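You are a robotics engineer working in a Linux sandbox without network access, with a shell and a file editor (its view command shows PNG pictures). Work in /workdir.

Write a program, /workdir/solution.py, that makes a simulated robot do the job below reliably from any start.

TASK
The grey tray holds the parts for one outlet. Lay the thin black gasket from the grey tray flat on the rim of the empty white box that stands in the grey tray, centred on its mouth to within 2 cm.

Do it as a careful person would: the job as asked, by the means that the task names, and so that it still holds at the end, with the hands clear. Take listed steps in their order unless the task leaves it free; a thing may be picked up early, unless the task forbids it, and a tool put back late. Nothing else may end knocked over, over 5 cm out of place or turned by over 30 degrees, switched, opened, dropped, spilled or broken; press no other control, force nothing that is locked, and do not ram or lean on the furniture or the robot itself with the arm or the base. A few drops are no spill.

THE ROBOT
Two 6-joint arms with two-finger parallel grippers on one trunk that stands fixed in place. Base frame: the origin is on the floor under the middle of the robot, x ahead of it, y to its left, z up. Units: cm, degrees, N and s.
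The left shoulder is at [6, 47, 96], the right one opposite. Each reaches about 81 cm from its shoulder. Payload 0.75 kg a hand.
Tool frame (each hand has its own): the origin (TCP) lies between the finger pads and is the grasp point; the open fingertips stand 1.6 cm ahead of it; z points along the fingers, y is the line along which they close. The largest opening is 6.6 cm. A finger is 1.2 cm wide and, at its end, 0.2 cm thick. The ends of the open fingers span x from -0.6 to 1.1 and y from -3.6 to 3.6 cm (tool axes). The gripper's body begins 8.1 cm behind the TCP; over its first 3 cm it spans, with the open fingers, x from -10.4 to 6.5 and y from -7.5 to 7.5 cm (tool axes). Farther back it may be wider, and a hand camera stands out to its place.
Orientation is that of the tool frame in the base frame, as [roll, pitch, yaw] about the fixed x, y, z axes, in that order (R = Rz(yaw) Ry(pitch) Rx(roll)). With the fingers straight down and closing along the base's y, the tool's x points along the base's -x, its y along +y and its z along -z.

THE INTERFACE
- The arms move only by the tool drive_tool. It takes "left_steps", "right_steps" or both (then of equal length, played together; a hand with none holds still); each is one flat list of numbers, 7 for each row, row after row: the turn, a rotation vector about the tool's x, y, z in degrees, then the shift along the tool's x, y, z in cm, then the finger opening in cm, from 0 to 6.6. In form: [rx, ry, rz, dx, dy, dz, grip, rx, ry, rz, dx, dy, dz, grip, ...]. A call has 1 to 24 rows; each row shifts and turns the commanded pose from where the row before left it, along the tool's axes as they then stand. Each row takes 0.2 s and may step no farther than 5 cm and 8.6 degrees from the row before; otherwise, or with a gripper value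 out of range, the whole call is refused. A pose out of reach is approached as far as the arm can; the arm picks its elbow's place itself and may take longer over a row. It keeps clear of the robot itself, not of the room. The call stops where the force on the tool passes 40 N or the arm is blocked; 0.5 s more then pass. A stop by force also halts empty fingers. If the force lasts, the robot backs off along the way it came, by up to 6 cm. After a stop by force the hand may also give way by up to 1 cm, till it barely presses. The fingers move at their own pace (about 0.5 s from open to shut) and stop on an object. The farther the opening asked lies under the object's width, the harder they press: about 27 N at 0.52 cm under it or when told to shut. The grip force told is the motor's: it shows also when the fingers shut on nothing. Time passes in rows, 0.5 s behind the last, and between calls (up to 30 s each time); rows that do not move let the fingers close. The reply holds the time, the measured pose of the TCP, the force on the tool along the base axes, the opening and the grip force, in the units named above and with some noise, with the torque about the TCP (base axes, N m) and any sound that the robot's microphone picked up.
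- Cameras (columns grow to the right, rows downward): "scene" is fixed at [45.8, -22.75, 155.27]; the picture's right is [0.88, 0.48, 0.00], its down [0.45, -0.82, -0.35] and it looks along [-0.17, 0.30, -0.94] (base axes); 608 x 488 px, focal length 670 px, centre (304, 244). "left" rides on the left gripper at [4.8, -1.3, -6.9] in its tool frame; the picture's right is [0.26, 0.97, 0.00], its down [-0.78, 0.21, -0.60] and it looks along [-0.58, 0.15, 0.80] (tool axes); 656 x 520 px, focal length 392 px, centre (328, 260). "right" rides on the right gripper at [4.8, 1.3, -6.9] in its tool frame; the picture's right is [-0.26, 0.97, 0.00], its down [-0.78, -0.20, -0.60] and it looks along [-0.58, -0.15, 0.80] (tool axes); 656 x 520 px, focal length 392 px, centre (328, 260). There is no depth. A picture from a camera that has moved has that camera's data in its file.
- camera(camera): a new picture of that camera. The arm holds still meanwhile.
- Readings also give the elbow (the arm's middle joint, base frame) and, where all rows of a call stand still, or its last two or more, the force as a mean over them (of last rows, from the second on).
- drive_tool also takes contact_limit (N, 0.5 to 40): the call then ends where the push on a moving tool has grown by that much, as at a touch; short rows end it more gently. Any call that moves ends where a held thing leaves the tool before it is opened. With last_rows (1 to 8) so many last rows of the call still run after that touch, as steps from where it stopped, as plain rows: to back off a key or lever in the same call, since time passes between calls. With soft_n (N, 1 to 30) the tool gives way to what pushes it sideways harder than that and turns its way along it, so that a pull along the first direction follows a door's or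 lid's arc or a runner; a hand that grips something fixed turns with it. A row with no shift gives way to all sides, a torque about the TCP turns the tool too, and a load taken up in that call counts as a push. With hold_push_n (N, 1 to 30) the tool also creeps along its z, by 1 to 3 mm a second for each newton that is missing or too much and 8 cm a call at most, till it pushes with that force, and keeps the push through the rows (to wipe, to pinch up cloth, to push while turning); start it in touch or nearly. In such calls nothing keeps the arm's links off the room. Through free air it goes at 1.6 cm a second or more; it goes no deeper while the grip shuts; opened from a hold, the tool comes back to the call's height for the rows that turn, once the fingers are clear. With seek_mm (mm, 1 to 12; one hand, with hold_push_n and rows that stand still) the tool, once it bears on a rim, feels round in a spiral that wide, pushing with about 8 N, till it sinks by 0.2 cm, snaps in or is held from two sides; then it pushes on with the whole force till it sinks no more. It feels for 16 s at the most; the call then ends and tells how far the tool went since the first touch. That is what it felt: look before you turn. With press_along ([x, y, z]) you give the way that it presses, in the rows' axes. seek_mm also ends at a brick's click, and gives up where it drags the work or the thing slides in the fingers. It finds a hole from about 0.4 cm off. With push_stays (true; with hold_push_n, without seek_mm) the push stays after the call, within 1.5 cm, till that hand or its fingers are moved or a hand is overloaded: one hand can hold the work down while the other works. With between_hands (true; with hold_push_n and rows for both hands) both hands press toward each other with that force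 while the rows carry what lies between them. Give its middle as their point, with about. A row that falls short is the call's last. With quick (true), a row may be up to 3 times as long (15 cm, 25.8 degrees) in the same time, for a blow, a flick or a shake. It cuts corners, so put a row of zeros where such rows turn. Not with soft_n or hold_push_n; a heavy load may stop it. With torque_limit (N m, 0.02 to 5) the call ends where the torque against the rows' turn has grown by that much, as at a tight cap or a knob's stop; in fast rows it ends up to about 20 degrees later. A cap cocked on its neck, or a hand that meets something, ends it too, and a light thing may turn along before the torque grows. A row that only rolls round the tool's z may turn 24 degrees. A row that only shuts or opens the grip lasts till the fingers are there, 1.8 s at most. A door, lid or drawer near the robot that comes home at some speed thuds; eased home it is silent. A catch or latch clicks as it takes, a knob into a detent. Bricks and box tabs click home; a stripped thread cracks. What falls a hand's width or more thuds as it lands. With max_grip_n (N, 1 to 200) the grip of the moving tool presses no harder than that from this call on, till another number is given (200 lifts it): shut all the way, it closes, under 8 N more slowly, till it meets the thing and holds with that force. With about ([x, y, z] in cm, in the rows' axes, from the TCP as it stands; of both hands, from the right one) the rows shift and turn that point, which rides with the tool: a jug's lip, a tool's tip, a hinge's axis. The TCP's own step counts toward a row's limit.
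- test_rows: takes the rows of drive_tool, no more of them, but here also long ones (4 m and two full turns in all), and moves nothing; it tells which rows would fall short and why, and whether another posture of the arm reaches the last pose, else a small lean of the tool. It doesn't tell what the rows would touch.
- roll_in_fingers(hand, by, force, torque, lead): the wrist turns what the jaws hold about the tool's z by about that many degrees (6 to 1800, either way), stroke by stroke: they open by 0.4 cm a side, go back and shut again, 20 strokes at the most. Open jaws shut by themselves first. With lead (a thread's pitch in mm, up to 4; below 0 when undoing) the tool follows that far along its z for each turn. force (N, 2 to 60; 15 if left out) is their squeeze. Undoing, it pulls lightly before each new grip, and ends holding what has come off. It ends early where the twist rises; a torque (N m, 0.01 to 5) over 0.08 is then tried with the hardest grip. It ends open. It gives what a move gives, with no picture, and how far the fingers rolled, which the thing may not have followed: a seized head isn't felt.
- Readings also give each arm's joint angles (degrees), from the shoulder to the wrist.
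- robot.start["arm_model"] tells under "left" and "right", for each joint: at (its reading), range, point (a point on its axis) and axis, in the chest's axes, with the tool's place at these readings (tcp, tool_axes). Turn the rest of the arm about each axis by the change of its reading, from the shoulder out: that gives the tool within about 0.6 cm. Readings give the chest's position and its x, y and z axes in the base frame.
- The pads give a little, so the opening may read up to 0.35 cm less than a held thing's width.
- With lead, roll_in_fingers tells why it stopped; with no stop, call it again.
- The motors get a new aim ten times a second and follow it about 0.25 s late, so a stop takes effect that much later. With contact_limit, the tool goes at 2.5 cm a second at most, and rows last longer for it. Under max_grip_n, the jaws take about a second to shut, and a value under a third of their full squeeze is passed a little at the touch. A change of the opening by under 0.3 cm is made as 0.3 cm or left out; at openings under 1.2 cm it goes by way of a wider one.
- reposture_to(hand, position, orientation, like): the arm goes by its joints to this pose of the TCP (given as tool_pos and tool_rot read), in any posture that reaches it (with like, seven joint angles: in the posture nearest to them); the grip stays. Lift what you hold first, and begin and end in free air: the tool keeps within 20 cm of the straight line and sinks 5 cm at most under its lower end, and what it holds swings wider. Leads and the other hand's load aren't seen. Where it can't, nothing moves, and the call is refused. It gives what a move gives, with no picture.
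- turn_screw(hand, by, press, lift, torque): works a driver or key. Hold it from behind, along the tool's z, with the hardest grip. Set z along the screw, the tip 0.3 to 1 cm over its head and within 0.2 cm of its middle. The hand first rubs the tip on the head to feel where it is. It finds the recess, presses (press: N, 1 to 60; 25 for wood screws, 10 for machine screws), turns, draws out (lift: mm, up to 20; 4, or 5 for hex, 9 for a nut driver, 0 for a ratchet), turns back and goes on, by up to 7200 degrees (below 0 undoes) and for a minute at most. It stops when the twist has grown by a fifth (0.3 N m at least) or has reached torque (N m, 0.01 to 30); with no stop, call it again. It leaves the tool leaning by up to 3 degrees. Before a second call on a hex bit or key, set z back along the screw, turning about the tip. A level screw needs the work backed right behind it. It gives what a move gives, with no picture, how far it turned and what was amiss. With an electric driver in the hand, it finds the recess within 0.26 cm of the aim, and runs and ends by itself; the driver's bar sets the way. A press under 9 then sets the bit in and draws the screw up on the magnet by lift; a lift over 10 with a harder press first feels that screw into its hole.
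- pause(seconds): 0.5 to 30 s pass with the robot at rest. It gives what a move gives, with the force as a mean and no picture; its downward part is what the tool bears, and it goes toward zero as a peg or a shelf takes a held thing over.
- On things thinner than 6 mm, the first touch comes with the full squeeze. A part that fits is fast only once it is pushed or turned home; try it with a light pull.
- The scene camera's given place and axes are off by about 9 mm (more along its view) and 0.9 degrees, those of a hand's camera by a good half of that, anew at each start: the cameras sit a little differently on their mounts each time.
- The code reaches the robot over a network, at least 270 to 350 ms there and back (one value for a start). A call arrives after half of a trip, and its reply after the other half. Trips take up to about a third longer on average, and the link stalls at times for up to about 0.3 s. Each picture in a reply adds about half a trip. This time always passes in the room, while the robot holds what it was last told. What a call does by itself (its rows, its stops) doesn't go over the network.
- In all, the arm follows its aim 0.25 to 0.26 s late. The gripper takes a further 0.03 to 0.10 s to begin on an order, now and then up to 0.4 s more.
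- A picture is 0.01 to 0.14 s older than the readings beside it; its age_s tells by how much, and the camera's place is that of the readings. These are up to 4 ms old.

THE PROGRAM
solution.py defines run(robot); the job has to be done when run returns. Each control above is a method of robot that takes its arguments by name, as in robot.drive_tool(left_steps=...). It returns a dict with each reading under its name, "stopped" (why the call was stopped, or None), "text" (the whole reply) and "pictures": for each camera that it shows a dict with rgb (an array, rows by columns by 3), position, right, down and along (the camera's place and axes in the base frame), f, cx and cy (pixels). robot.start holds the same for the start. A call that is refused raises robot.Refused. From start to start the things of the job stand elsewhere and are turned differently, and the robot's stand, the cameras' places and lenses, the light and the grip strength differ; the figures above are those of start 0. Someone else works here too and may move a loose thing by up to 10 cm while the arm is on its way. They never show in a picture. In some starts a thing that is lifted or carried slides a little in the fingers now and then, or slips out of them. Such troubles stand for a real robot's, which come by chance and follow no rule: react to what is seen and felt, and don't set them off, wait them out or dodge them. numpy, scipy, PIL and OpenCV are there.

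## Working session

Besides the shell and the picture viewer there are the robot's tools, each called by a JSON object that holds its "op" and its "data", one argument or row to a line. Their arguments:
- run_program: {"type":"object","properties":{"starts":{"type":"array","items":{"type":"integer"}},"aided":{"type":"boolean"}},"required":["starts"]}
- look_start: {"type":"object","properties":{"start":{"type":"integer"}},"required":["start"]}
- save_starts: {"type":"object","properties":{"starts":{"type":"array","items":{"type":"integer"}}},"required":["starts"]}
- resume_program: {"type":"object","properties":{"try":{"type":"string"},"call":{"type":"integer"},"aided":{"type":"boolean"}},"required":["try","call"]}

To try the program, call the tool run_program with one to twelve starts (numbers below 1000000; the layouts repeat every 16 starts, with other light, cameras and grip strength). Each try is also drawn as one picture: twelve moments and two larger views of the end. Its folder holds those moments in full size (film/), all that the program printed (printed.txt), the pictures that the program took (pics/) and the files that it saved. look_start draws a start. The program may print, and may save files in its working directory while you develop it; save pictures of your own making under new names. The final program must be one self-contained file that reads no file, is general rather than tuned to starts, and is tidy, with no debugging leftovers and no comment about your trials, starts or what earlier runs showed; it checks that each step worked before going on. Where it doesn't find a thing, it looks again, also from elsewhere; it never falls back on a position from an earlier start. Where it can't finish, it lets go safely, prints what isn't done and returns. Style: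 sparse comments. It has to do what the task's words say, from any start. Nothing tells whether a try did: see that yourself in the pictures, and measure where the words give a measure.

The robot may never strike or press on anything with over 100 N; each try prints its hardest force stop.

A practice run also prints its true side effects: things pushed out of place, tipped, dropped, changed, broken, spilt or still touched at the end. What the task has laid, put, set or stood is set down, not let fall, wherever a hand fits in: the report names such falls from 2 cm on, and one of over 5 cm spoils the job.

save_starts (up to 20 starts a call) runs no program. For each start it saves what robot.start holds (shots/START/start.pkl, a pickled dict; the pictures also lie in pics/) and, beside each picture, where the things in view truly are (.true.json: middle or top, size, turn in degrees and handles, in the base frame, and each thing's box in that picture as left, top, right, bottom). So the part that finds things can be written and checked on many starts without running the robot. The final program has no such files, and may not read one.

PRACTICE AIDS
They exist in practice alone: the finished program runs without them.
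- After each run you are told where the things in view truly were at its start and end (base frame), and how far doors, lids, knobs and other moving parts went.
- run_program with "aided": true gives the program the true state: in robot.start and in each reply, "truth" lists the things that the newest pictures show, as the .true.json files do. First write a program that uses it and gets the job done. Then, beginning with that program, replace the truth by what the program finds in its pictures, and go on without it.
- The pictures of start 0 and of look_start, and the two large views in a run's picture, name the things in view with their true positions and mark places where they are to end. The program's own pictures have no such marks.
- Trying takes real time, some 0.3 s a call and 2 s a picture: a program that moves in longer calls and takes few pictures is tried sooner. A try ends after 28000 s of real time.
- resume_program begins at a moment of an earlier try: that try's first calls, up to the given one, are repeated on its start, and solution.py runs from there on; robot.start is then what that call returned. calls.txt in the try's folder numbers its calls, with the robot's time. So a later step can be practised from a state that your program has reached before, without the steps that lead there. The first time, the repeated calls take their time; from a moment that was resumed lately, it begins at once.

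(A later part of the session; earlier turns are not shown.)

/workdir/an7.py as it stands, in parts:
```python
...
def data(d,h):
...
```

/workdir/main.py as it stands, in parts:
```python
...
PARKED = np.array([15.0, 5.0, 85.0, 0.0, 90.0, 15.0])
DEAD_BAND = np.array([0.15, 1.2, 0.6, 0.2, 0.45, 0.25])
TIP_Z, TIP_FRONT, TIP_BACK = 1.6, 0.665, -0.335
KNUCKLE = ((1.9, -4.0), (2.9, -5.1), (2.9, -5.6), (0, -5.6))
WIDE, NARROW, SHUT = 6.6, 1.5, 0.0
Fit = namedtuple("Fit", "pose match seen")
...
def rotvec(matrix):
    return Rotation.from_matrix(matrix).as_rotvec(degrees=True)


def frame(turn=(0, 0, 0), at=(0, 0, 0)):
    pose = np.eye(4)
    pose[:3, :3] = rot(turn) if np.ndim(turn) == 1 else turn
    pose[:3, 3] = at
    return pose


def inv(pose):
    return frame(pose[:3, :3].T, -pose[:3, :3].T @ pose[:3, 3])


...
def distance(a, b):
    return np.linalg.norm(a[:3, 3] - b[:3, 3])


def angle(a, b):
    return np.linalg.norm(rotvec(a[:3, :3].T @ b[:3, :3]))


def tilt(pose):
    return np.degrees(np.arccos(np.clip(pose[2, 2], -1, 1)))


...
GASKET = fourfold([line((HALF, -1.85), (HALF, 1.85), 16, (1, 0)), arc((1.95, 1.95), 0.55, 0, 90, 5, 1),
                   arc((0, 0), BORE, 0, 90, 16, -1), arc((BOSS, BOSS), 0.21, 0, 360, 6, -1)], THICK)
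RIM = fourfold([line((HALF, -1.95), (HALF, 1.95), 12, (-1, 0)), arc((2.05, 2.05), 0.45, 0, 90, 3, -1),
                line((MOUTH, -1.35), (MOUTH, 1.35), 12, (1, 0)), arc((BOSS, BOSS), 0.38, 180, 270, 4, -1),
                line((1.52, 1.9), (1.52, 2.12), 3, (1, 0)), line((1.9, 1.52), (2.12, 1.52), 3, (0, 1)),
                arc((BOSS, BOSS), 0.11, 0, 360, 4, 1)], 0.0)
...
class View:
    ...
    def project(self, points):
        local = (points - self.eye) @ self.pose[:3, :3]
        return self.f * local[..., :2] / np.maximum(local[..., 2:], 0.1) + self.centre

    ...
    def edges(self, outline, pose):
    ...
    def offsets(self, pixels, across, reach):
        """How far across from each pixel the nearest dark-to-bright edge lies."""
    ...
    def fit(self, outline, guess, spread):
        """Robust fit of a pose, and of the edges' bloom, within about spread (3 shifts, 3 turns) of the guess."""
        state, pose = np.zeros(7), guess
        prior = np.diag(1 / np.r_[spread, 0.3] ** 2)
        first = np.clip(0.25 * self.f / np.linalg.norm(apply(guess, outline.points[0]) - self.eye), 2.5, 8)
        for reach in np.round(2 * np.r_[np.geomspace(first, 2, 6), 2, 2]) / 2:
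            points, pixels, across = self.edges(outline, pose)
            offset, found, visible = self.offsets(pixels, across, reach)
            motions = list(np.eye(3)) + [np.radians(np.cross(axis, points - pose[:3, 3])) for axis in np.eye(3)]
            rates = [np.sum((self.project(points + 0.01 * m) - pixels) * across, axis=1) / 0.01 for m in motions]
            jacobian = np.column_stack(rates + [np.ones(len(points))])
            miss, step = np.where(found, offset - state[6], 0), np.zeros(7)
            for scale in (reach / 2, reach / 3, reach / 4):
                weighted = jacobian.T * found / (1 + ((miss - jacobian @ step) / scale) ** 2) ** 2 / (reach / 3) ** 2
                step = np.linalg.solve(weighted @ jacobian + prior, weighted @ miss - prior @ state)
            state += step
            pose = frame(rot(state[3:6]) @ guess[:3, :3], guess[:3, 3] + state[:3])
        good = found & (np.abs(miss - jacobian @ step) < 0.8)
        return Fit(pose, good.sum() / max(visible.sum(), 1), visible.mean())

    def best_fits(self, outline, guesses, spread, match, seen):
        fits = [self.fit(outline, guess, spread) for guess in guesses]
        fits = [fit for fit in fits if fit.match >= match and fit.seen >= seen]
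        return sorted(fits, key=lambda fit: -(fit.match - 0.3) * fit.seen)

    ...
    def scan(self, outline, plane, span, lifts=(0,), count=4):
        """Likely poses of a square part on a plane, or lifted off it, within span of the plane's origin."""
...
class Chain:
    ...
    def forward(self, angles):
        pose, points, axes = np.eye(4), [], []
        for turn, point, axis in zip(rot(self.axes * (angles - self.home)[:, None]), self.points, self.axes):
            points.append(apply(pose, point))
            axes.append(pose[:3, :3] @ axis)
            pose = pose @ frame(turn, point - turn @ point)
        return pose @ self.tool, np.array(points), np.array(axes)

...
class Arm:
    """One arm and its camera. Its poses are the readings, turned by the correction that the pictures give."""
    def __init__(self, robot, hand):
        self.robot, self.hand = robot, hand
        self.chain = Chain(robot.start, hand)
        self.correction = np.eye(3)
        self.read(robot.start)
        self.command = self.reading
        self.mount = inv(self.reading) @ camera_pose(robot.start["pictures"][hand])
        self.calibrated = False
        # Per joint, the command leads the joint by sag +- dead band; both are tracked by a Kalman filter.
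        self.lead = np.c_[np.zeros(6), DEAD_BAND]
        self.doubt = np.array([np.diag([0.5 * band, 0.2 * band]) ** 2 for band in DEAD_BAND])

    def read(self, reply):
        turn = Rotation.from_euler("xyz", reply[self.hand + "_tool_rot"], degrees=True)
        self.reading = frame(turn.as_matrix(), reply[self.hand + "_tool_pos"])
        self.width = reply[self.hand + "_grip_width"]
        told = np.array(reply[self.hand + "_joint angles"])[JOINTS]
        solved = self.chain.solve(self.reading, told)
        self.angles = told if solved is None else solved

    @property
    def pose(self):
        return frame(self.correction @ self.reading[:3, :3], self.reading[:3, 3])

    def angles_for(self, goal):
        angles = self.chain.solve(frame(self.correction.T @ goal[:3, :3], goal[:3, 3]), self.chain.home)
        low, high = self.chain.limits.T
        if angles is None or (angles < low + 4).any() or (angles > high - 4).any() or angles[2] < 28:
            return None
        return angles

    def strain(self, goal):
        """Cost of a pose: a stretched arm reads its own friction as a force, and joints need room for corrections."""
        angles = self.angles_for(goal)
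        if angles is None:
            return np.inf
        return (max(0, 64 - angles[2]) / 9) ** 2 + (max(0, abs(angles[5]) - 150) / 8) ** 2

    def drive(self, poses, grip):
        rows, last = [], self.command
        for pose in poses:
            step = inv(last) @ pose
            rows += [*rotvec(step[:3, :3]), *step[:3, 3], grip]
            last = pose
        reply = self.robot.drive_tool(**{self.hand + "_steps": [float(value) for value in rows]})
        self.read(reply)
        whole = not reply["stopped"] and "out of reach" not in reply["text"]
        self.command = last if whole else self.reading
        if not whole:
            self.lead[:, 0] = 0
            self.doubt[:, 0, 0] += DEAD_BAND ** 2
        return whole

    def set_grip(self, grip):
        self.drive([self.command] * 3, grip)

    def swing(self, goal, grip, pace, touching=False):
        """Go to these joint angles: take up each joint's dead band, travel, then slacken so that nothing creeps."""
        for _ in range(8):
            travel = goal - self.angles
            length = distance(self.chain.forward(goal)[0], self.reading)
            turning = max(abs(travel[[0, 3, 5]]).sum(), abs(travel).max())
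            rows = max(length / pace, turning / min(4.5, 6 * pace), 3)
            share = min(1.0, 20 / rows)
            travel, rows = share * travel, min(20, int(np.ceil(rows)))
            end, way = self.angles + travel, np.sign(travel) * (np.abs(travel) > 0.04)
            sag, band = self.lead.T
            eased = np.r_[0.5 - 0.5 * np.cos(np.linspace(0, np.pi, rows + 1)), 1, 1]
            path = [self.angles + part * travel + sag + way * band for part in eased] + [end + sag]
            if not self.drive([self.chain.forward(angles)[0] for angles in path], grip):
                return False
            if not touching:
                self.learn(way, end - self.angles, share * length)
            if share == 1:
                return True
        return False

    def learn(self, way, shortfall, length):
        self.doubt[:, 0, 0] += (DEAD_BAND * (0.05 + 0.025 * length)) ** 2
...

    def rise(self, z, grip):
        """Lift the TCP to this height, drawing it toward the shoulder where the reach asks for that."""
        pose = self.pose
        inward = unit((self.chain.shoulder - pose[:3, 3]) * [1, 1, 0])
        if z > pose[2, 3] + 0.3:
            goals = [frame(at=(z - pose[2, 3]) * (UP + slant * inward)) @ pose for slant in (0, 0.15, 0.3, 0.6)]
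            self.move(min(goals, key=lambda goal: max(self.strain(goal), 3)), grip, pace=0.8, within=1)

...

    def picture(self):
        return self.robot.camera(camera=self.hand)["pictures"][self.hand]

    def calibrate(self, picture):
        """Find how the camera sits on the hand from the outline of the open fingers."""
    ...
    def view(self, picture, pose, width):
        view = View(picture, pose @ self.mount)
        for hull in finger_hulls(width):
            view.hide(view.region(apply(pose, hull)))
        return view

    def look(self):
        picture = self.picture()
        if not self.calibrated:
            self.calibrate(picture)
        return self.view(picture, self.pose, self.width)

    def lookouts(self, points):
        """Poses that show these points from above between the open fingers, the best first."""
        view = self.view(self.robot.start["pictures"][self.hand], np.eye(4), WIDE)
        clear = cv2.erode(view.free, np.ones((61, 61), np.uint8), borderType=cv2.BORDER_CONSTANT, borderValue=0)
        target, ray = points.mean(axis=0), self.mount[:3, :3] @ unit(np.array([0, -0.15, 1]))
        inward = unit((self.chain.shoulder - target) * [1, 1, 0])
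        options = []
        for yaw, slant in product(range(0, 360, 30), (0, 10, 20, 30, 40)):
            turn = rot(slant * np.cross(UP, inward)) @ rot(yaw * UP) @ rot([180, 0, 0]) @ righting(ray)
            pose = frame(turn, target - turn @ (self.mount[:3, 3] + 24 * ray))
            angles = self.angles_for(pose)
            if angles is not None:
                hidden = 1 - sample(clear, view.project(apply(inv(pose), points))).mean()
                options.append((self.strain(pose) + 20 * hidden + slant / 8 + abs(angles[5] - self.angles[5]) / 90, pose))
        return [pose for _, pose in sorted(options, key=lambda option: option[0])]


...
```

View /workdir/pics/m.png

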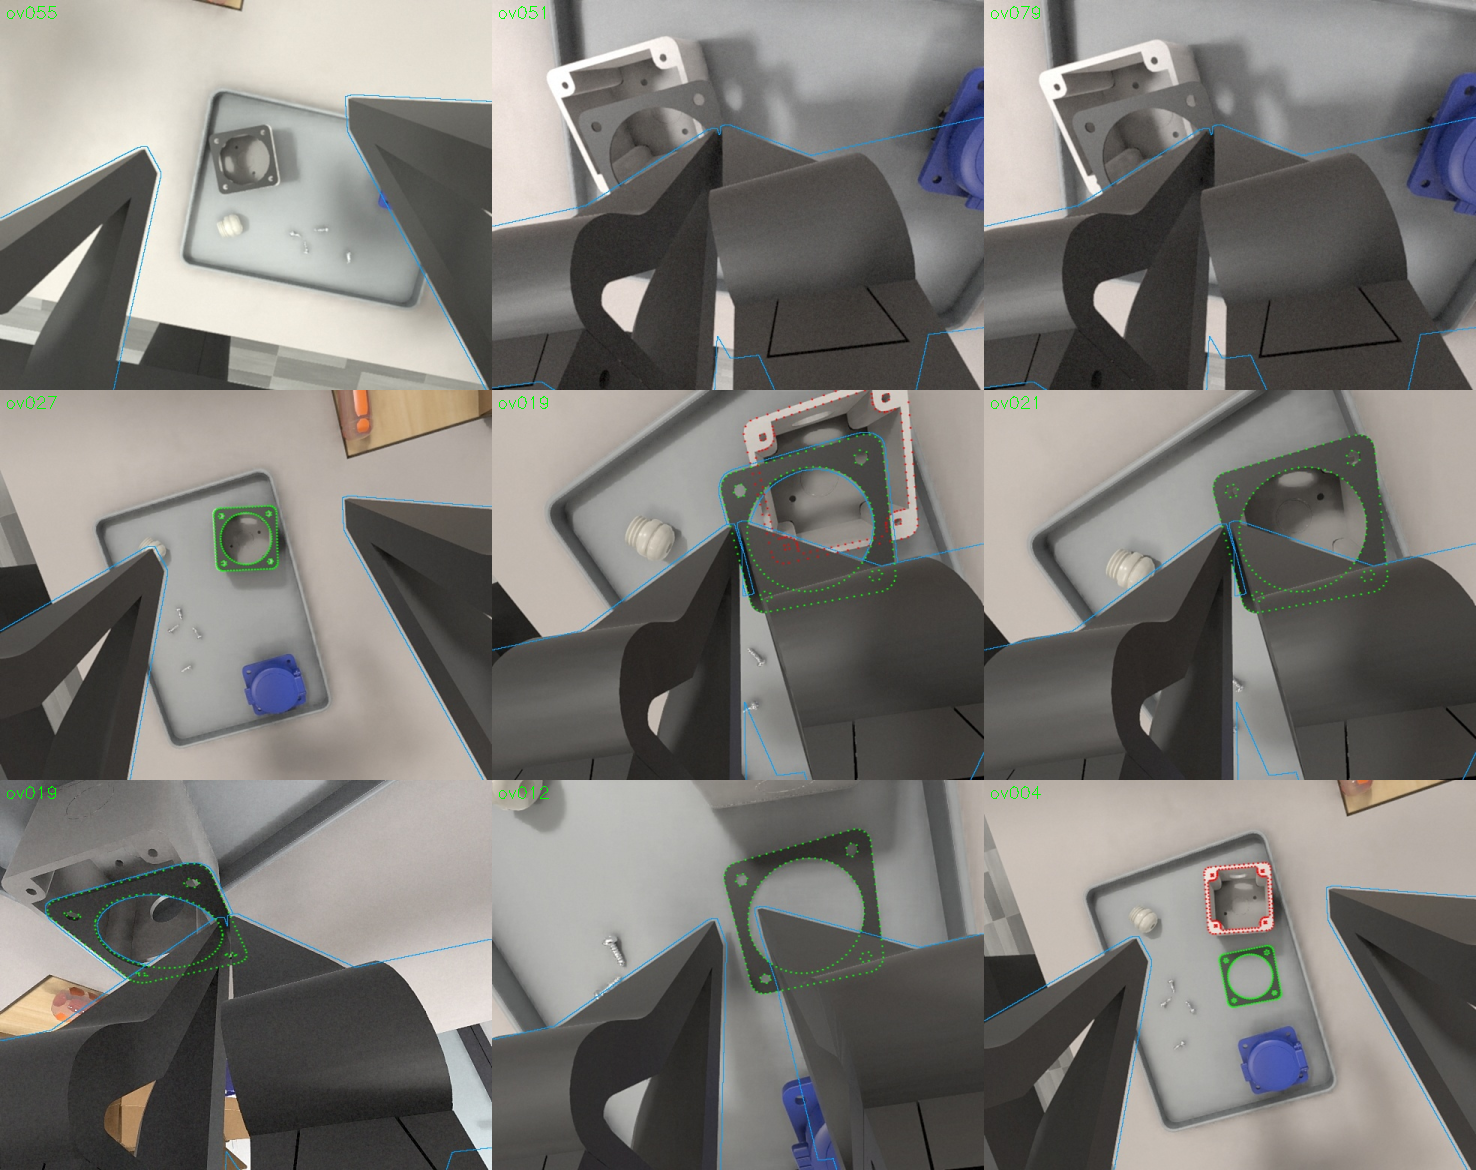

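```bash
cd /workdir && cat an7.py | head -50; grep -n -B3 -A6 STOP runs/005_start0/trace.txt | cut -c1-200; python3 - <<'E'
import pickle
L=pickle.load(open('runs/005_start0/log.pkl','rb'))
for i,(n,k,r) in enumerate(L):
    if r.get('stopped'): print(i,r['text'][:900]); print(list(r.keys()))
E
```

```text
import pickle,sys
from main import *
np.set_printoptions(precision=2,suppress=True,linewidth=250)
class R: pass
def data(d,h):
    L=pickle.load(open(f'runs/{d}/log.pkl','rb')); r=R(); r.start=L[0][2]; a=Arm(r,h); C=a.command; O=[]
    for i,(n,k,rep) in enumerate(L):
        if h+'_steps' not in k: continue
        rows=np.reshape(k[h+'_steps'],(-1,7)); P=[]
        for w in rows: C=C@frame(w[:3],w[3:6]); P.append(C)
        q0=a.angles; a.read(rep)
        if rep['stopped']: C=a.reading; continue
        if len(rows)>4: O.append((i,a.angles-q0,a.chain.solve(P[-2],a.angles)-a.angles,a.angles))
    return O
if __name__=='__main__':
  for d,h in (('005_start10','left'),('005_start4','right'),('005_start0','right')):
    O=data(d,h)[:22]; print(d)
    for j in (1,2,4): print(j,' '.join(f'{o[1][j]:+.1f}:{o[2][j]:.2f}' for o in O))
35-#23 best_fits (0.1s) GASKET [47.95  1.43 83.8 ]y40.6t0.3 m0.84 s0.75
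36-#23 look_at_held (0.2s) True held [0.61 2.3  1.47] n [-0.41 -0.03 -0.91]
37-#23 best_fits (0.0s) RIM [46.55  1.4  82.56]y40.7t0.1 m0.86 s0.58
38:  STOP stopped in row 8 (right hand): the held thing left the tool; the commanded pose is now the measured one
39-#24 swing (0.0s) r t70.5 q[49 47 60 -6 49 12] dq[ 0.   -0.02  0.05 -0.16 -0.33  0.08] dp[0.08 0.05 0.04] F9 w0.0
40-#25 swing (0.0s) r t72.8 q[49 47 60 -6 49 12] dq[ 0.03  0.01 -0.03 -0.28 -0.16  0.17] dp[0.07 0.03 0.04] F6 w0.0
41-#25 place (0.3s) -> False rim [46.55  1.4  82.56]y40.7t0.1 gasket [47.84 -5.52 78.54]y83.3t0.1 corr [-0.69 -0.23  0.36] band [0.14 1.31 0.29 0.12 0.45 0.24]
42-#27 swing (0.0s) r t77.7 q[49 47 59 -6 51 12] dq[ 0.03  0.71  0.05 -0.04  0.27  0.28] dp[-0.16 -0.17 -0.84] F3 w1.5
43-#28 swing (0.0s) r t80.8 q[49 46 59 -6 51 11] dq[ 0.03 -0.22 -0.42  0.14  0.1  -0.28] dp[0.07 0.19 0.49] F8 w1.5
44-#29 swing (0.0s) r t84.2 q[49 46 59 -6 50 12] dq[ 0.04 -0.2   0.32 -0.21 -0.19  0.  ] dp[-0.03 -0.04  0.05] F12 w1.5
24 time: 70.5
left_tool_pos: [43.33, 37.11, 105.26]
left_tool_rot: [-179.3, -0.3, -180.0]
left_force: [1.6, -0.9, 0.8]
left_wrist_torque: [0.02, 0.14, 0.01]
left_grip_width: 6.59
left_grip_force: 0.1
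left_joint angles: [14.4, 5.2, 0.0, 84.9, 0.7, 90.0, 14.4]
left_elbow: [14.43, 44.8, 125.29]
right_tool_pos: [48.07, -0.29, 84.8]
right_tool_rot: [-179.1, 24.6, -139.2]
right_force: [-4.5, -7.6, -1.0]
right_wrist_torque: [0.39, -0.25, 0.06]
right_grip_width: 0.0
right_grip_force: 21.3
right_joint angles: [49.4, 47.2, 0.0, 60.3, -6.0, 48.5, 11.9]
right_elbow: [23.02, -27.2, 112.0]
right joints allow a turn about the tool's z of: [160.0, -180.0]
chest position: [-0.01, -0.02, 95.98]
chest axes: [[1.0, 0.0, 0.0], [0.0, 1.0, 0.0], [0.0, 0.0, 1.0]]
stopped in row 8 (right hand): the held thing left the tool; the commanded pose is now the measured one
['stopped', 'text', 'time', 'left_tool_pos', 'left_tool_rot', 'left_force', 'left_wrist_torque', 'left_grip_width', 'left_grip_force', 'left_joint angles', 'left_elbow', 'right_tool_pos', 'right_tool_rot', 'right_force', 'right_wrist_torque', 'right_grip_width', 'right_grip_force', 'right_joint angles', 'right_elbow', "right joints allow a turn about the tool's z of", 'chest position', 'chest axes', 'stopped in row 8 (right hand)', 'truth', 'pictures']
```

```bash
cd /workdir && cat > an8.py <<'E'
from an7 import *
import glob,os
D=[]
for d in sorted(glob.glob('runs/00[45]_*')):
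    for h in('left','right'):
        O=data(os.path.basename(d),h)
        if len(O)>6: D.append((d,h,O))
pickle.dump(D,open('lead.pkl','wb'))
for d,h,O in D:
    T=np.array([o[1] for o in O]); Ld=np.array([o[2] for o in O])
    s=''
    for j in range(6):
        p=Ld[T[:,j]>0.15,j]; m=Ld[T[:,j]<-0.15,j]
        if len(p) and len(m): s+=f' | {(np.median(p)+np.median(m))/2:+.2f} {(np.median(p)-np.median(m))/2:.2f}'
        else: s+=' |           '
    print(d[5:].ljust(12),h[0],len(O),s)
E
python3 an8.py
```

```text
004_start3   r 14  | +0.03 0.09 | -0.85 1.19 | +0.26 0.40 | +0.10 0.11 | -0.30 0.23 | -0.07 0.20
005_start0   r 22  | +0.02 0.13 | -0.85 1.00 | +0.48 0.27 | -0.19 0.14 | -0.20 0.59 | -0.02 0.23
005_start1   r 35  | -0.02 0.13 | -0.69 1.14 | +0.11 0.29 | +0.30 0.15 | -0.19 0.21 | -0.09 0.16
005_start10  l 44  | -0.14 0.14 | -0.99 1.29 | +0.43 0.23 | +0.14 0.07 | -0.28 0.16 | -0.07 0.13
005_start15  l 16  | +0.01 0.15 | -0.62 1.27 | +0.02 0.29 | +0.26 -0.02 | -0.25 0.17 | -0.05 0.12
005_start15  r 39  | +0.02 0.07 | -0.81 1.19 | +0.06 0.30 | +0.09 0.22 | -0.14 0.37 | +0.04 0.27
005_start2   r 16  | +0.02 0.18 | -0.73 1.16 | +0.10 0.33 | -0.16 0.11 | -0.07 0.35 | +0.12 0.23
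005_start4   r 59  | -0.02 0.13 | -0.85 1.25 | +0.38 0.27 | -0.12 0.16 | -0.37 0.23 | -0.03 0.19
```

```bash
cd /workdir && cat > an9.py <<'E'
import pickle,numpy as np
from itertools import product
np.set_printoptions(precision=2,suppress=True,linewidth=250)
D=pickle.load(open('lead.pkl','rb'))
# regression of lead on features
for j in (1,2,4):
    X=[];Y=[];G=[]
    for g,(d,h,O) in enumerate(D):
        for i,t,l,q in O:
            if abs(t[j])>0.04: X.append([1,np.sign(t[j]),np.tanh(t[j]/1.0),(q[2]-70)/20,(q[1]-40)/20,np.sign(t[j])*(q[1]-40)/20]);Y.append(l[j]);G.append(g)
    X=np.array(X);Y=np.array(Y)
    for cols in ([0,1],[0,1,2],[0,1,2,3,4],[0,1,2,3,4,5]):
        w=np.ones(len(Y))
        for _ in range(10):
            b=np.linalg.lstsq(X[:,cols]*w[:,None],Y*w,rcond=None)[0]; r=Y-X[:,cols]@b; w=1/np.sqrt(1+(r/0.3)**2)
        print(j,cols,b,'mad',np.median(abs(r))*1.48,'p90',np.percentile(abs(r),90))
def replay(j,s0,b0,R,q0,q1):
    E=[]
    for d,h,O in D:
        x=np.array([s0,b0]);P=np.diag([0.2,0.1])**2
        for i,t,l,q in O:
            P[0,0]+=(q0+q1*np.abs(t).max())**2
            if abs(t[j])>0.04:
                H=np.array([1,np.sign(t[j])]); e=l[j]-H@x; 
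                if np.abs(t).max()<15: E.append(e)
                K=P@H/(H@P@H+R*R); x=x+K*np.clip(e,-.6,.6); P=P-np.outer(K,H@P)
    return np.mean(np.minimum(np.abs(E),0.6))
for j,s0,b0 in ((0,0,.13),(1,-.8,1.2),(2,.25,.3),(3,0,.14),(4,-.22,.28),(5,0,.2)):
    r=sorted((replay(j,s0,b0,R,q0,q1),R,q0,q1) for R,q0,q1 in product((.07,.15,.3,10),(0,.03,.08),(0,.003,.01)))
    print(j,np.array(r[:3]).tolist(),'fixed',replay(j,s0,b0,100,0,0))
E
python3 an9.py
```

```text
1 [0, 1] [-0.82  1.21] mad 0.24224757256961946 p90 0.4700738836602131
1 [0, 1, 2] [-0.82  1.22 -0.01] mad 0.2448066698232563 p90 0.46759217319485574
1 [0, 1, 2, 3, 4] [-0.76  1.22 -0.01  0.13 -0.25] mad 0.20589177723252283 p90 0.34336768554462255
1 [0, 1, 2, 3, 4, 5] [-0.76  1.17  0.05  0.14 -0.23  0.13] mad 0.19766283810508353 p90 0.327804065466081
2 [0, 1] [0.22 0.28] mad 0.30657181981612347 p90 0.49941043587765027
2 [0, 1, 2] [ 0.22  0.33 -0.08] mad 0.3119744672339189 p90 0.5066971553334858
2 [0, 1, 2, 3, 4] [ 0.17  0.3  -0.04  0.01  0.38] mad 0.27029208725325954 p90 0.4144637948941289
2 [0, 1, 2, 3, 4, 5] [ 0.17  0.34 -0.07  0.    0.38 -0.08] mad 0.26967395280888556 p90 0.41161327465042297
4 [0, 1] [-0.26  0.24] mad 0.2736420256379729 p90 0.4869024463169545
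4 [0, 1, 2] [-0.26  0.1   0.16] mad 0.27142323676861996 p90 0.4766161132885517
4 [0, 1, 2, 3, 4] [-0.22  0.09  0.21 -0.   -0.25] mad 0.24947235737117418 p90 0.4371211399172795
4 [0, 1, 2, 3, 4, 5] [-0.22  0.08  0.22 -0.   -0.25  0.01] mad 0.2499220377659708 p90 0.4382015091106729
0 [[0.07529957750630667, 0.3, 0.0, 0.003], [0.07551378766939251, 0.3, 0.08, 0.0], [0.07560171423737216, 0.3, 0.03, 0.0]] fixed 0.0825412639357677
1 [[0.16867913572165688, 0.15, 0.0, 0.01], [0.16922028325932753, 0.15, 0.03, 0.01], [0.16981914002580872, 0.07, 0.0, 0.01]] fixed 0.21472621833319472
2 [[0.18596856958175875, 0.15, 0.03, 0.003], [0.18676142983916783, 0.07, 0.03, 0.003], [0.18693595008942943, 0.15, 0.0, 0.003]] fixed 0.24231065836776694
3 [[0.1450537051531264, 0.3, 0.08, 0.0], [0.14595795806075434, 0.3, 0.08, 0.003], [0.14674770687433983, 0.15, 0.08, 0.0]] fixed 0.21329439967015776
4 [[0.20348672875095625, 0.3, 0.03, 0.0], [0.2034918279653308, 0.3, 0.0, 0.0], [0.20502739275112458, 0.3, 0.08, 0.0]] fixed 0.22368406107243746
5 [[0.1570492209188245, 0.3, 0.0, 0.0], [0.1571552823300257, 0.3, 0.03, 0.0], [0.1582033348566992, 0.3, 0.08, 0.0]] fixed 0.162082690096425
```

```bash
cd /workdir && cp main.py main_v1.py && python3 - <<'E'
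s=open('main.py').read()
def rep(a,b):
    global s
    assert s.count(a)==1,(s.count(a),a)
    s=s.replace(a,b)
rep('''DEAD_BAND = np.array([0.15, 1.2, 0.6, 0.2, 0.45, 0.25])
''','''SAG = np.array([0, -0.8, 0.2, 0, -0.25, 0])
DEAD_BAND = np.array([0.13, 1.2, 0.3, 0.15, 0.25, 0.2])
''')
rep('''        # Per joint, the command leads the joint by sag +- dead band; both are tracked by a Kalman filter.
        self.lead = np.c_[np.zeros(6), DEAD_BAND]
        self.doubt = np.array([np.diag([0.5 * band, 0.2 * band]) ** 2 for band in DEAD_BAND])
''','''        self.sag = SAG.copy()  # the command has to lead a joint by its sag +- its dead band
''')
a=s.index("    def drive(self, poses, grip):"); b=s.index("    def rise(self, z, grip):")
s=s[:a]+'''    def drive(self, poses, grip):
        rows, last = [], self.command
        for pose in poses:
            step = inv(last) @ pose
            rows += [*rotvec(step[:3, :3]), *step[:3, 3], grip]
            last = pose
        try:
            reply = self.robot.drive_tool(**{self.hand + "_steps": [float(value) for value in rows]})
        except self.robot.Refused:
            return False
        self.read(reply)
        whole = not reply["stopped"] and "out of reach" not in reply["text"]
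        self.command = last if whole else self.reading
        return whole

    def set_grip(self, grip):
        self.drive([self.command] * 3, grip)

    def swing(self, goal, grip, pace, touching=False):
        """Go to these joint angles: take up each joint's dead band, travel, then slacken so that nothing creeps."""
        for _ in range(8):
            travel = goal - self.angles
            turning = max(abs(travel[[0, 3, 5]]).sum(), abs(travel).max())
            rows = max(distance(self.chain.forward(goal)[0], self.reading) / pace, turning / min(4.5, 6 * pace), 3)
            share = min(1.0, 20 / rows)
            travel, rows = share * travel, min(20, int(np.ceil(rows)))
            end, way = self.angles + travel, np.sign(travel) * (np.abs(travel) > 0.04)
            eased = np.r_[0.5 - 0.5 * np.cos(np.linspace(0, np.pi, rows + 1)), 1, 1]
            path = [self.angles + part * travel + way * DEAD_BAND for part in eased] + [end]
            if not self.drive([self.chain.forward(angles + self.sag)[0] for angles in path], grip):
                return False
            if not touching:
                self.sag += 0.45 * np.abs(way) * np.clip(end - self.angles, -1, 1)
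            if share == 1:
                return True
        return False

    def move(self, goal, grip, pace=0.5, within=0.5):
        """Go to a pose in free air, at about pace cm a row."""
        angles, stops = self.angles_for(goal), 0
        if angles is None:
            return False
        for _ in range(3):
            stops += not self.swing(angles, grip, pace)
            if stops > 1 or (grip == SHUT and not self.holding):
                return False
            if distance(self.pose, goal) < within and angle(self.pose, goal) < 4:
                return True
            pace /= 2
        return distance(self.pose, goal) < within + 0.5

    def touch(self, goal, grip):
        """Ease toward a pose that lies at or beyond a surface."""
        angles = self.angles_for(goal)
        return angles is not None and self.swing(angles, grip, 0.15, touching=True)

'''+s[b:]
rep('''    def angles_for(self, goal):''','''    @property
    def holding(self):
        return 0.15 < self.width < 0.75

    def angles_for(self, goal):''')
rep('''    def picture(self):
        return self.robot.camera(camera=self.hand)["pictures"][self.hand]

''','')
rep('''        picture = self.picture()
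''','''        picture = self.robot.camera(camera=self.hand)["pictures"][self.hand]
''')
rep('''        """Poses that show these points from above between the open fingers, the best first."""''',
'''        """Unlike poses that show these points from above between the open fingers, the best first."""''')
rep('''                options.append((self.strain(pose) + 20 * hidden + slant / 8 + abs(angles[5] - self.angles[5]) / 90, pose))
        return [pose for _, pose in sorted(options, key=lambda option: option[0])]
''','''                roll = abs(angles[5] - self.angles[5])
                options.append((self.strain(pose) + 20 * hidden + slant / 8 + roll / 90, pose))
        poses = []
        for _, pose in sorted(options, key=lambda option: option[0]):
            if all(angle(pose, other) > 45 for other in poses):
                poses.append(pose)
        return poses
''')
rep('''        good = found & (np.abs(miss - jacobian @ step) < 0.8)
        return Fit(pose, good.sum() / max(visible.sum(), 1), visible.mean())
''','''        good = found & (np.abs(miss - jacobian @ step) < 0.8)
        offset, flipped, _ = self.offsets(pixels, -across, 2)  # against a still darker ground an edge flips
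        credit = np.maximum(good, 0.7 * (flipped & (np.abs(offset) < 0.8)))
        return Fit(pose, credit.sum() / max(visible.sum(), 1), visible.mean())
''')
open('main.py','w').write(s)
E
cat t_scene.py; cat t_plan.py
```

```text
import pickle,json,time,sys,glob
from main import *
np.set_printoptions(precision=2,suppress=True,linewidth=200)
class R: pass
for i in sys.argv[1:]:
    r=R(); r.start=pickle.load(open(f'shots/{i}/start.pkl','rb'))
    T=json.load(open(f'shots/{i}/pics/000_scene.true.json'))['things']
    g=[x for x in T if x['name']=='gasket' and x['centre'][0]<56]; b=[x for x in T if x['name']=='socket box rim']
    j=Job(r); t=time.time(); ok=j.overview(r.start['pictures']['scene']); t1=time.time()
    for a in j.arms: a.calibrate(r.start['pictures'][a.hand])
    if not ok or not g or not b: print(i,'not found',ok,len(g),len(b)); continue
    t2=time.time();p=j.plan(); t3=time.time(); G=j.gasket@p.hold; S=j.seats(p.arm,p.hold,j.gasket)[1]
    print(i,[int(a.calibrated) for a in j.arms],j.rim[:3,3]-b[0]['top'],j.gasket[:3,3]-g[0]['centre'],f'{t1-t:.1f}s {t3-t2:.1f}s',p.arm.hand[0],f'c{p.cost-2:.1f} lean{180-tilt(p.hold):.0f} x',G[:3,0],'at',(G[:3,3]-j.gasket[:3,3])[:2],p.arm.angles_for(G)[[2,5]].round(),p.arm.angles_for(S@p.hold)[[2,5]].round())
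import pickle,json,sys
from main import *
np.set_printoptions(precision=2,suppress=True,linewidth=200)
class R: pass
for i in sys.argv[1:]:
    r=R(); r.start=pickle.load(open(f'shots/{i}/start.pkl','rb'))
    T=json.load(open(f'shots/{i}/pics/000_scene.true.json'))['things']; b=[x for x in T if x['name']=='socket box rim'][0]
    j=Job(r); j.overview(r.start['pictures']['scene']); d=b['top']-j.rim[:3,3]; j.rim[:3,3]+=d; j.gasket[:3,3]+=d; j.socket+=d
    ticks = np.linspace(-HALF, HALF, 21); box = apply(j.rim, list(product(ticks, ticks, [0]))); H=hand_points(NARROW); O=[]
    for wall, side, lean in product(quarters(np.eye(4)), (-1, 1), range(-30, 31, 6)):
        hold=wall@pinch(side,lean); G=j.gasket@hold; P=apply(G,H)
        gaps=[np.hypot(cKDTree(s[:,:2]).query(P[:,:2])[0],np.maximum(P[:,2]-j.floor-h,0)) for s,h in((box,4.2),(j.socket,3.7),(j.clutter,.8))]
        for a in j.arms:
            c=a.strain(raised(G,4)); c2,S=j.seats(a,hold,j.gasket)
            if c+c2<12 and min(g.min() for g in gaps[:2])>=0: O.append((c+c2+(lean/15)**2,a.hand,lean,(G[:2,3]-j.gasket[:2,3]),G[:2,0],a.angles_for(raised(G,4))[[2,5]].round(),a.angles_for(S@hold)[[2,5]].round(),np.array([g.min() for g in gaps]),H[gaps[0].argmin()]))
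    print(i)
    for o in sorted(O,key=lambda o:o[0])[:9]: print('  ',round(o[0],1),*o[1:])
```

```bash
cd /workdir && cat > rp.py <<'E'
import pickle,glob,os,sys
from main import *
np.set_printoptions(precision=2,suppress=True,linewidth=250)
class R: pass
def views(run):
    """yield (call, arm, view, truth) for each hand picture of a logged run"""
    L=pickle.load(open(f'runs/{run}/log.pkl','rb')); r=R(); r.start=L[0][2]; A={h:Arm(r,h) for h in('left','right')}
    for i,(n,k,rep) in enumerate(L):
        if n=='drive_tool':
            for h in A:
                if h+'_steps' in k: A[h].read(rep)
        if n=='camera' and k['camera'] in A:
            a=A[k['camera']]; p=rep['pictures'][a.hand]
            if not a.calibrated: a.calibrate(p)
            yield i,a,a.view(p,a.pose,a.width),rep.get('truth')
E
cat > an10.py <<'E'
from rp import *
for d in sorted(glob.glob('runs/005_*')):
    run=os.path.basename(d)
    for i,a,v,T in views(run):
        if a.width<6: continue
        c=[x['centre'] for x in T if x['name']=='gasket' and x['centre'][0]<59][0]
        near=np.array([c[0],c[1],82.5]); out=''
        for O,lifts,sp,sn in ((GASKET,(-5.2,-4.2,-3.2,-1,0),(1,1,3,6,6,8),.5),(RIM,(-2.4,-1.2,0,1.2,2.4),(1,1,3,4,4,8),.6)):
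            F=v.best_fits(O,v.scan(O,frame(at=near),14,lifts,count=6),sp,0,sn); K=[]
            for f in F:
                if all(distance(f.pose,k.pose)>.5 for k in K): K.append(f)
            out+=' || '+' '.join(f'{f.match:.2f}@{np.hypot(*(f.pose[:2,3]-c[:2])):.0f},{f.pose[2,3]:.0f}' for f in K[:3])
        print(run[4:],i,c[2],out)
E
python3 an10.py
```

```text
start0 4 78.4  || 1.00@0,78 0.57@7,83 0.45@7,79 || 1.00@7,83 0.35@8,83 0.35@6,83
start0 33 82.6  || 0.92@0,83 0.49@14,82 0.43@7,83 || 0.48@0,85 0.38@1,85 0.31@1,85
start1 3 78.4  || 1.00@1,79 0.54@6,83 0.41@10,79 || 0.99@9,83 0.41@11,81 0.30@5,84
start1 28 82.6  || 0.92@1,83 0.52@13,83 0.37@5,78 || 0.50@1,85 0.28@2,81 0.26@0,82
start1 55 82.6  || 0.46@2,79 0.37@8,83 0.32@4,78 || 0.51@2,84 0.32@2,81 0.32@2,85
start10 4 78.4  || 1.00@1,78 0.60@7,76 0.59@7,82 || 0.99@6,82 0.40@6,80 0.38@3,80
start10 21 78.4  || 1.00@1,78 0.51@7,77 0.53@7,82 || 0.99@6,82 0.39@3,82 0.39@1,84
start10 36 78.4  || 1.00@1,78 0.59@7,76 0.57@7,82 || 1.00@6,82 0.39@1,84 0.38@3,81
start10 51 78.4  || 1.00@1,78 0.53@7,76 0.60@7,82 || 1.00@6,82 0.42@5,84 0.36@3,82
start15 4 78.4  || 1.00@2,78 0.55@8,82 0.53@6,79 || 1.00@7,81 0.54@1,80 0.40@8,81
start15 29 78.4  || 1.00@2,78 0.54@8,83 0.53@6,79 || 1.00@7,81 0.58@1,80 0.36@9,81
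start15 55 82.6  || 0.95@1,83 0.42@3,83 0.39@7,83 || 0.47@1,80 0.41@1,81 0.39@1,84
start15 61 82.6  || 0.94@0,83 0.38@3,80 0.32@11,80 || 0.60@0,84 0.31@1,81 0.30@1,79
start2 4 78.4  || 1.00@1,78 0.49@8,82 0.43@9,76 || 0.98@6,82 0.34@4,85 0.26@10,82
start2 27 82.6  || 0.92@1,82 0.49@14,82 0.39@2,82 || 0.47@1,84 0.33@2,80 0.31@1,80
start4 4 78.4  || 1.00@1,78 0.51@7,83 0.46@11,83 || 1.00@7,82 0.41@8,82 0.39@9,82
start4 19 78.4  || 0.99@1,78 0.56@7,82 0.52@6,80 || 1.00@7,82 0.41@8,82 0.37@6,85
start4 34 78.4  || 1.00@1,78 0.48@6,80 0.45@9,78 || 0.99@7,82 0.48@1,81 0.43@5,85
start4 63 78.4  || 1.00@1,78 0.53@8,82 0.51@6,80 || 0.99@7,82 0.50@1,80 0.39@8,82
```

```bash
cd /workdir && cat > an11.py <<'E'
from rp import *
for i,a,v,T in views('005_start1'):
    if i!=55: continue
    print([(x['name'],x.get('centre',x.get('top')),x['yaw'],x.get('tilt')) for x in T if x['name'] in('gasket','socket box rim')])
    c=[x['centre'] for x in T if x['name']=='gasket' and x['centre'][0]<59][0]
    near=np.array([c[0],c[1],82.5])
    G=v.scan(GASKET,frame(at=near),14,(-5.2,-4.2,-3.2,-1,0),count=6)+v.scan(GASKET,frame(at=near),5,(-1,0,1),count=3)
    ims=[]
    for g in G:
        f=v.fit(GASKET,g,(1,1,3,6,6,8)); print(g[:3,3],f.pose[:3,3],tilt(f.pose),f.match)
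    p=v.project(G[6][:3,3]).astype(int)
    for g in (None,G[6],v.fit(GASKET,G[6],(1,1,3,6,6,8)).pose):
        im=cv2.resize(v.rgb[p[1]-70:p[1]+70,p[0]-70:p[0]+70,::-1].astype('u1'),None,fx=3,fy=3,interpolation=cv2.INTER_CUBIC)
        if g is not None:
            for q in v.edges(GASKET,g)[1]: cv2.circle(im,tuple(((q-p+70.5)*3).astype(int).tolist()),1,(0,255,0),-1)
        ims.append(im)
    cv2.imwrite('pics/m.png',np.hstack(ims))
E
python3 an11.py
```

```text
[('gasket', [41.6, -2.7, 82.6], -68.0, 0), ('socket box rim', [41.6, -2.8, 82.5], -158.0, None)]
[40.4  -1.28 78.3 ] [40.37 -1.36 79.1 ] 3.110515427900017 0.4575581395348837
[44.33  0.94 77.3 ] [44.2   0.86 78.21] 1.1520469949368393 0.31511627906976747
[33.48 -0.14 82.5 ] [33.68 -0.29 83.23] 1.4514676416805659 0.3703488372093023
[40.69 -2.41 77.3 ] [40.69 -2.32 77.59] 1.374938617770655 0.2598837209302326
[36.46  0.94 77.3 ] [36.52  0.96 77.37] 3.4063205367665477 0.28430232558139534
[39.23  0.94 77.3 ] [39.2   1.04 77.11] 1.6184945277058478 0.22848837209302325
[40.56 -1.1  82.5 ] [40.56 -1.13 82.68] 4.731825122136221 0.8906976744186046
[41.18 -2.79 81.5 ] [41.19 -2.76 81.58] 1.9038303313224776 0.225
[43.08 -0.14 82.5 ] [43.01 -0.18 83.09] 5.376435214831152 0.32906976744186045
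```

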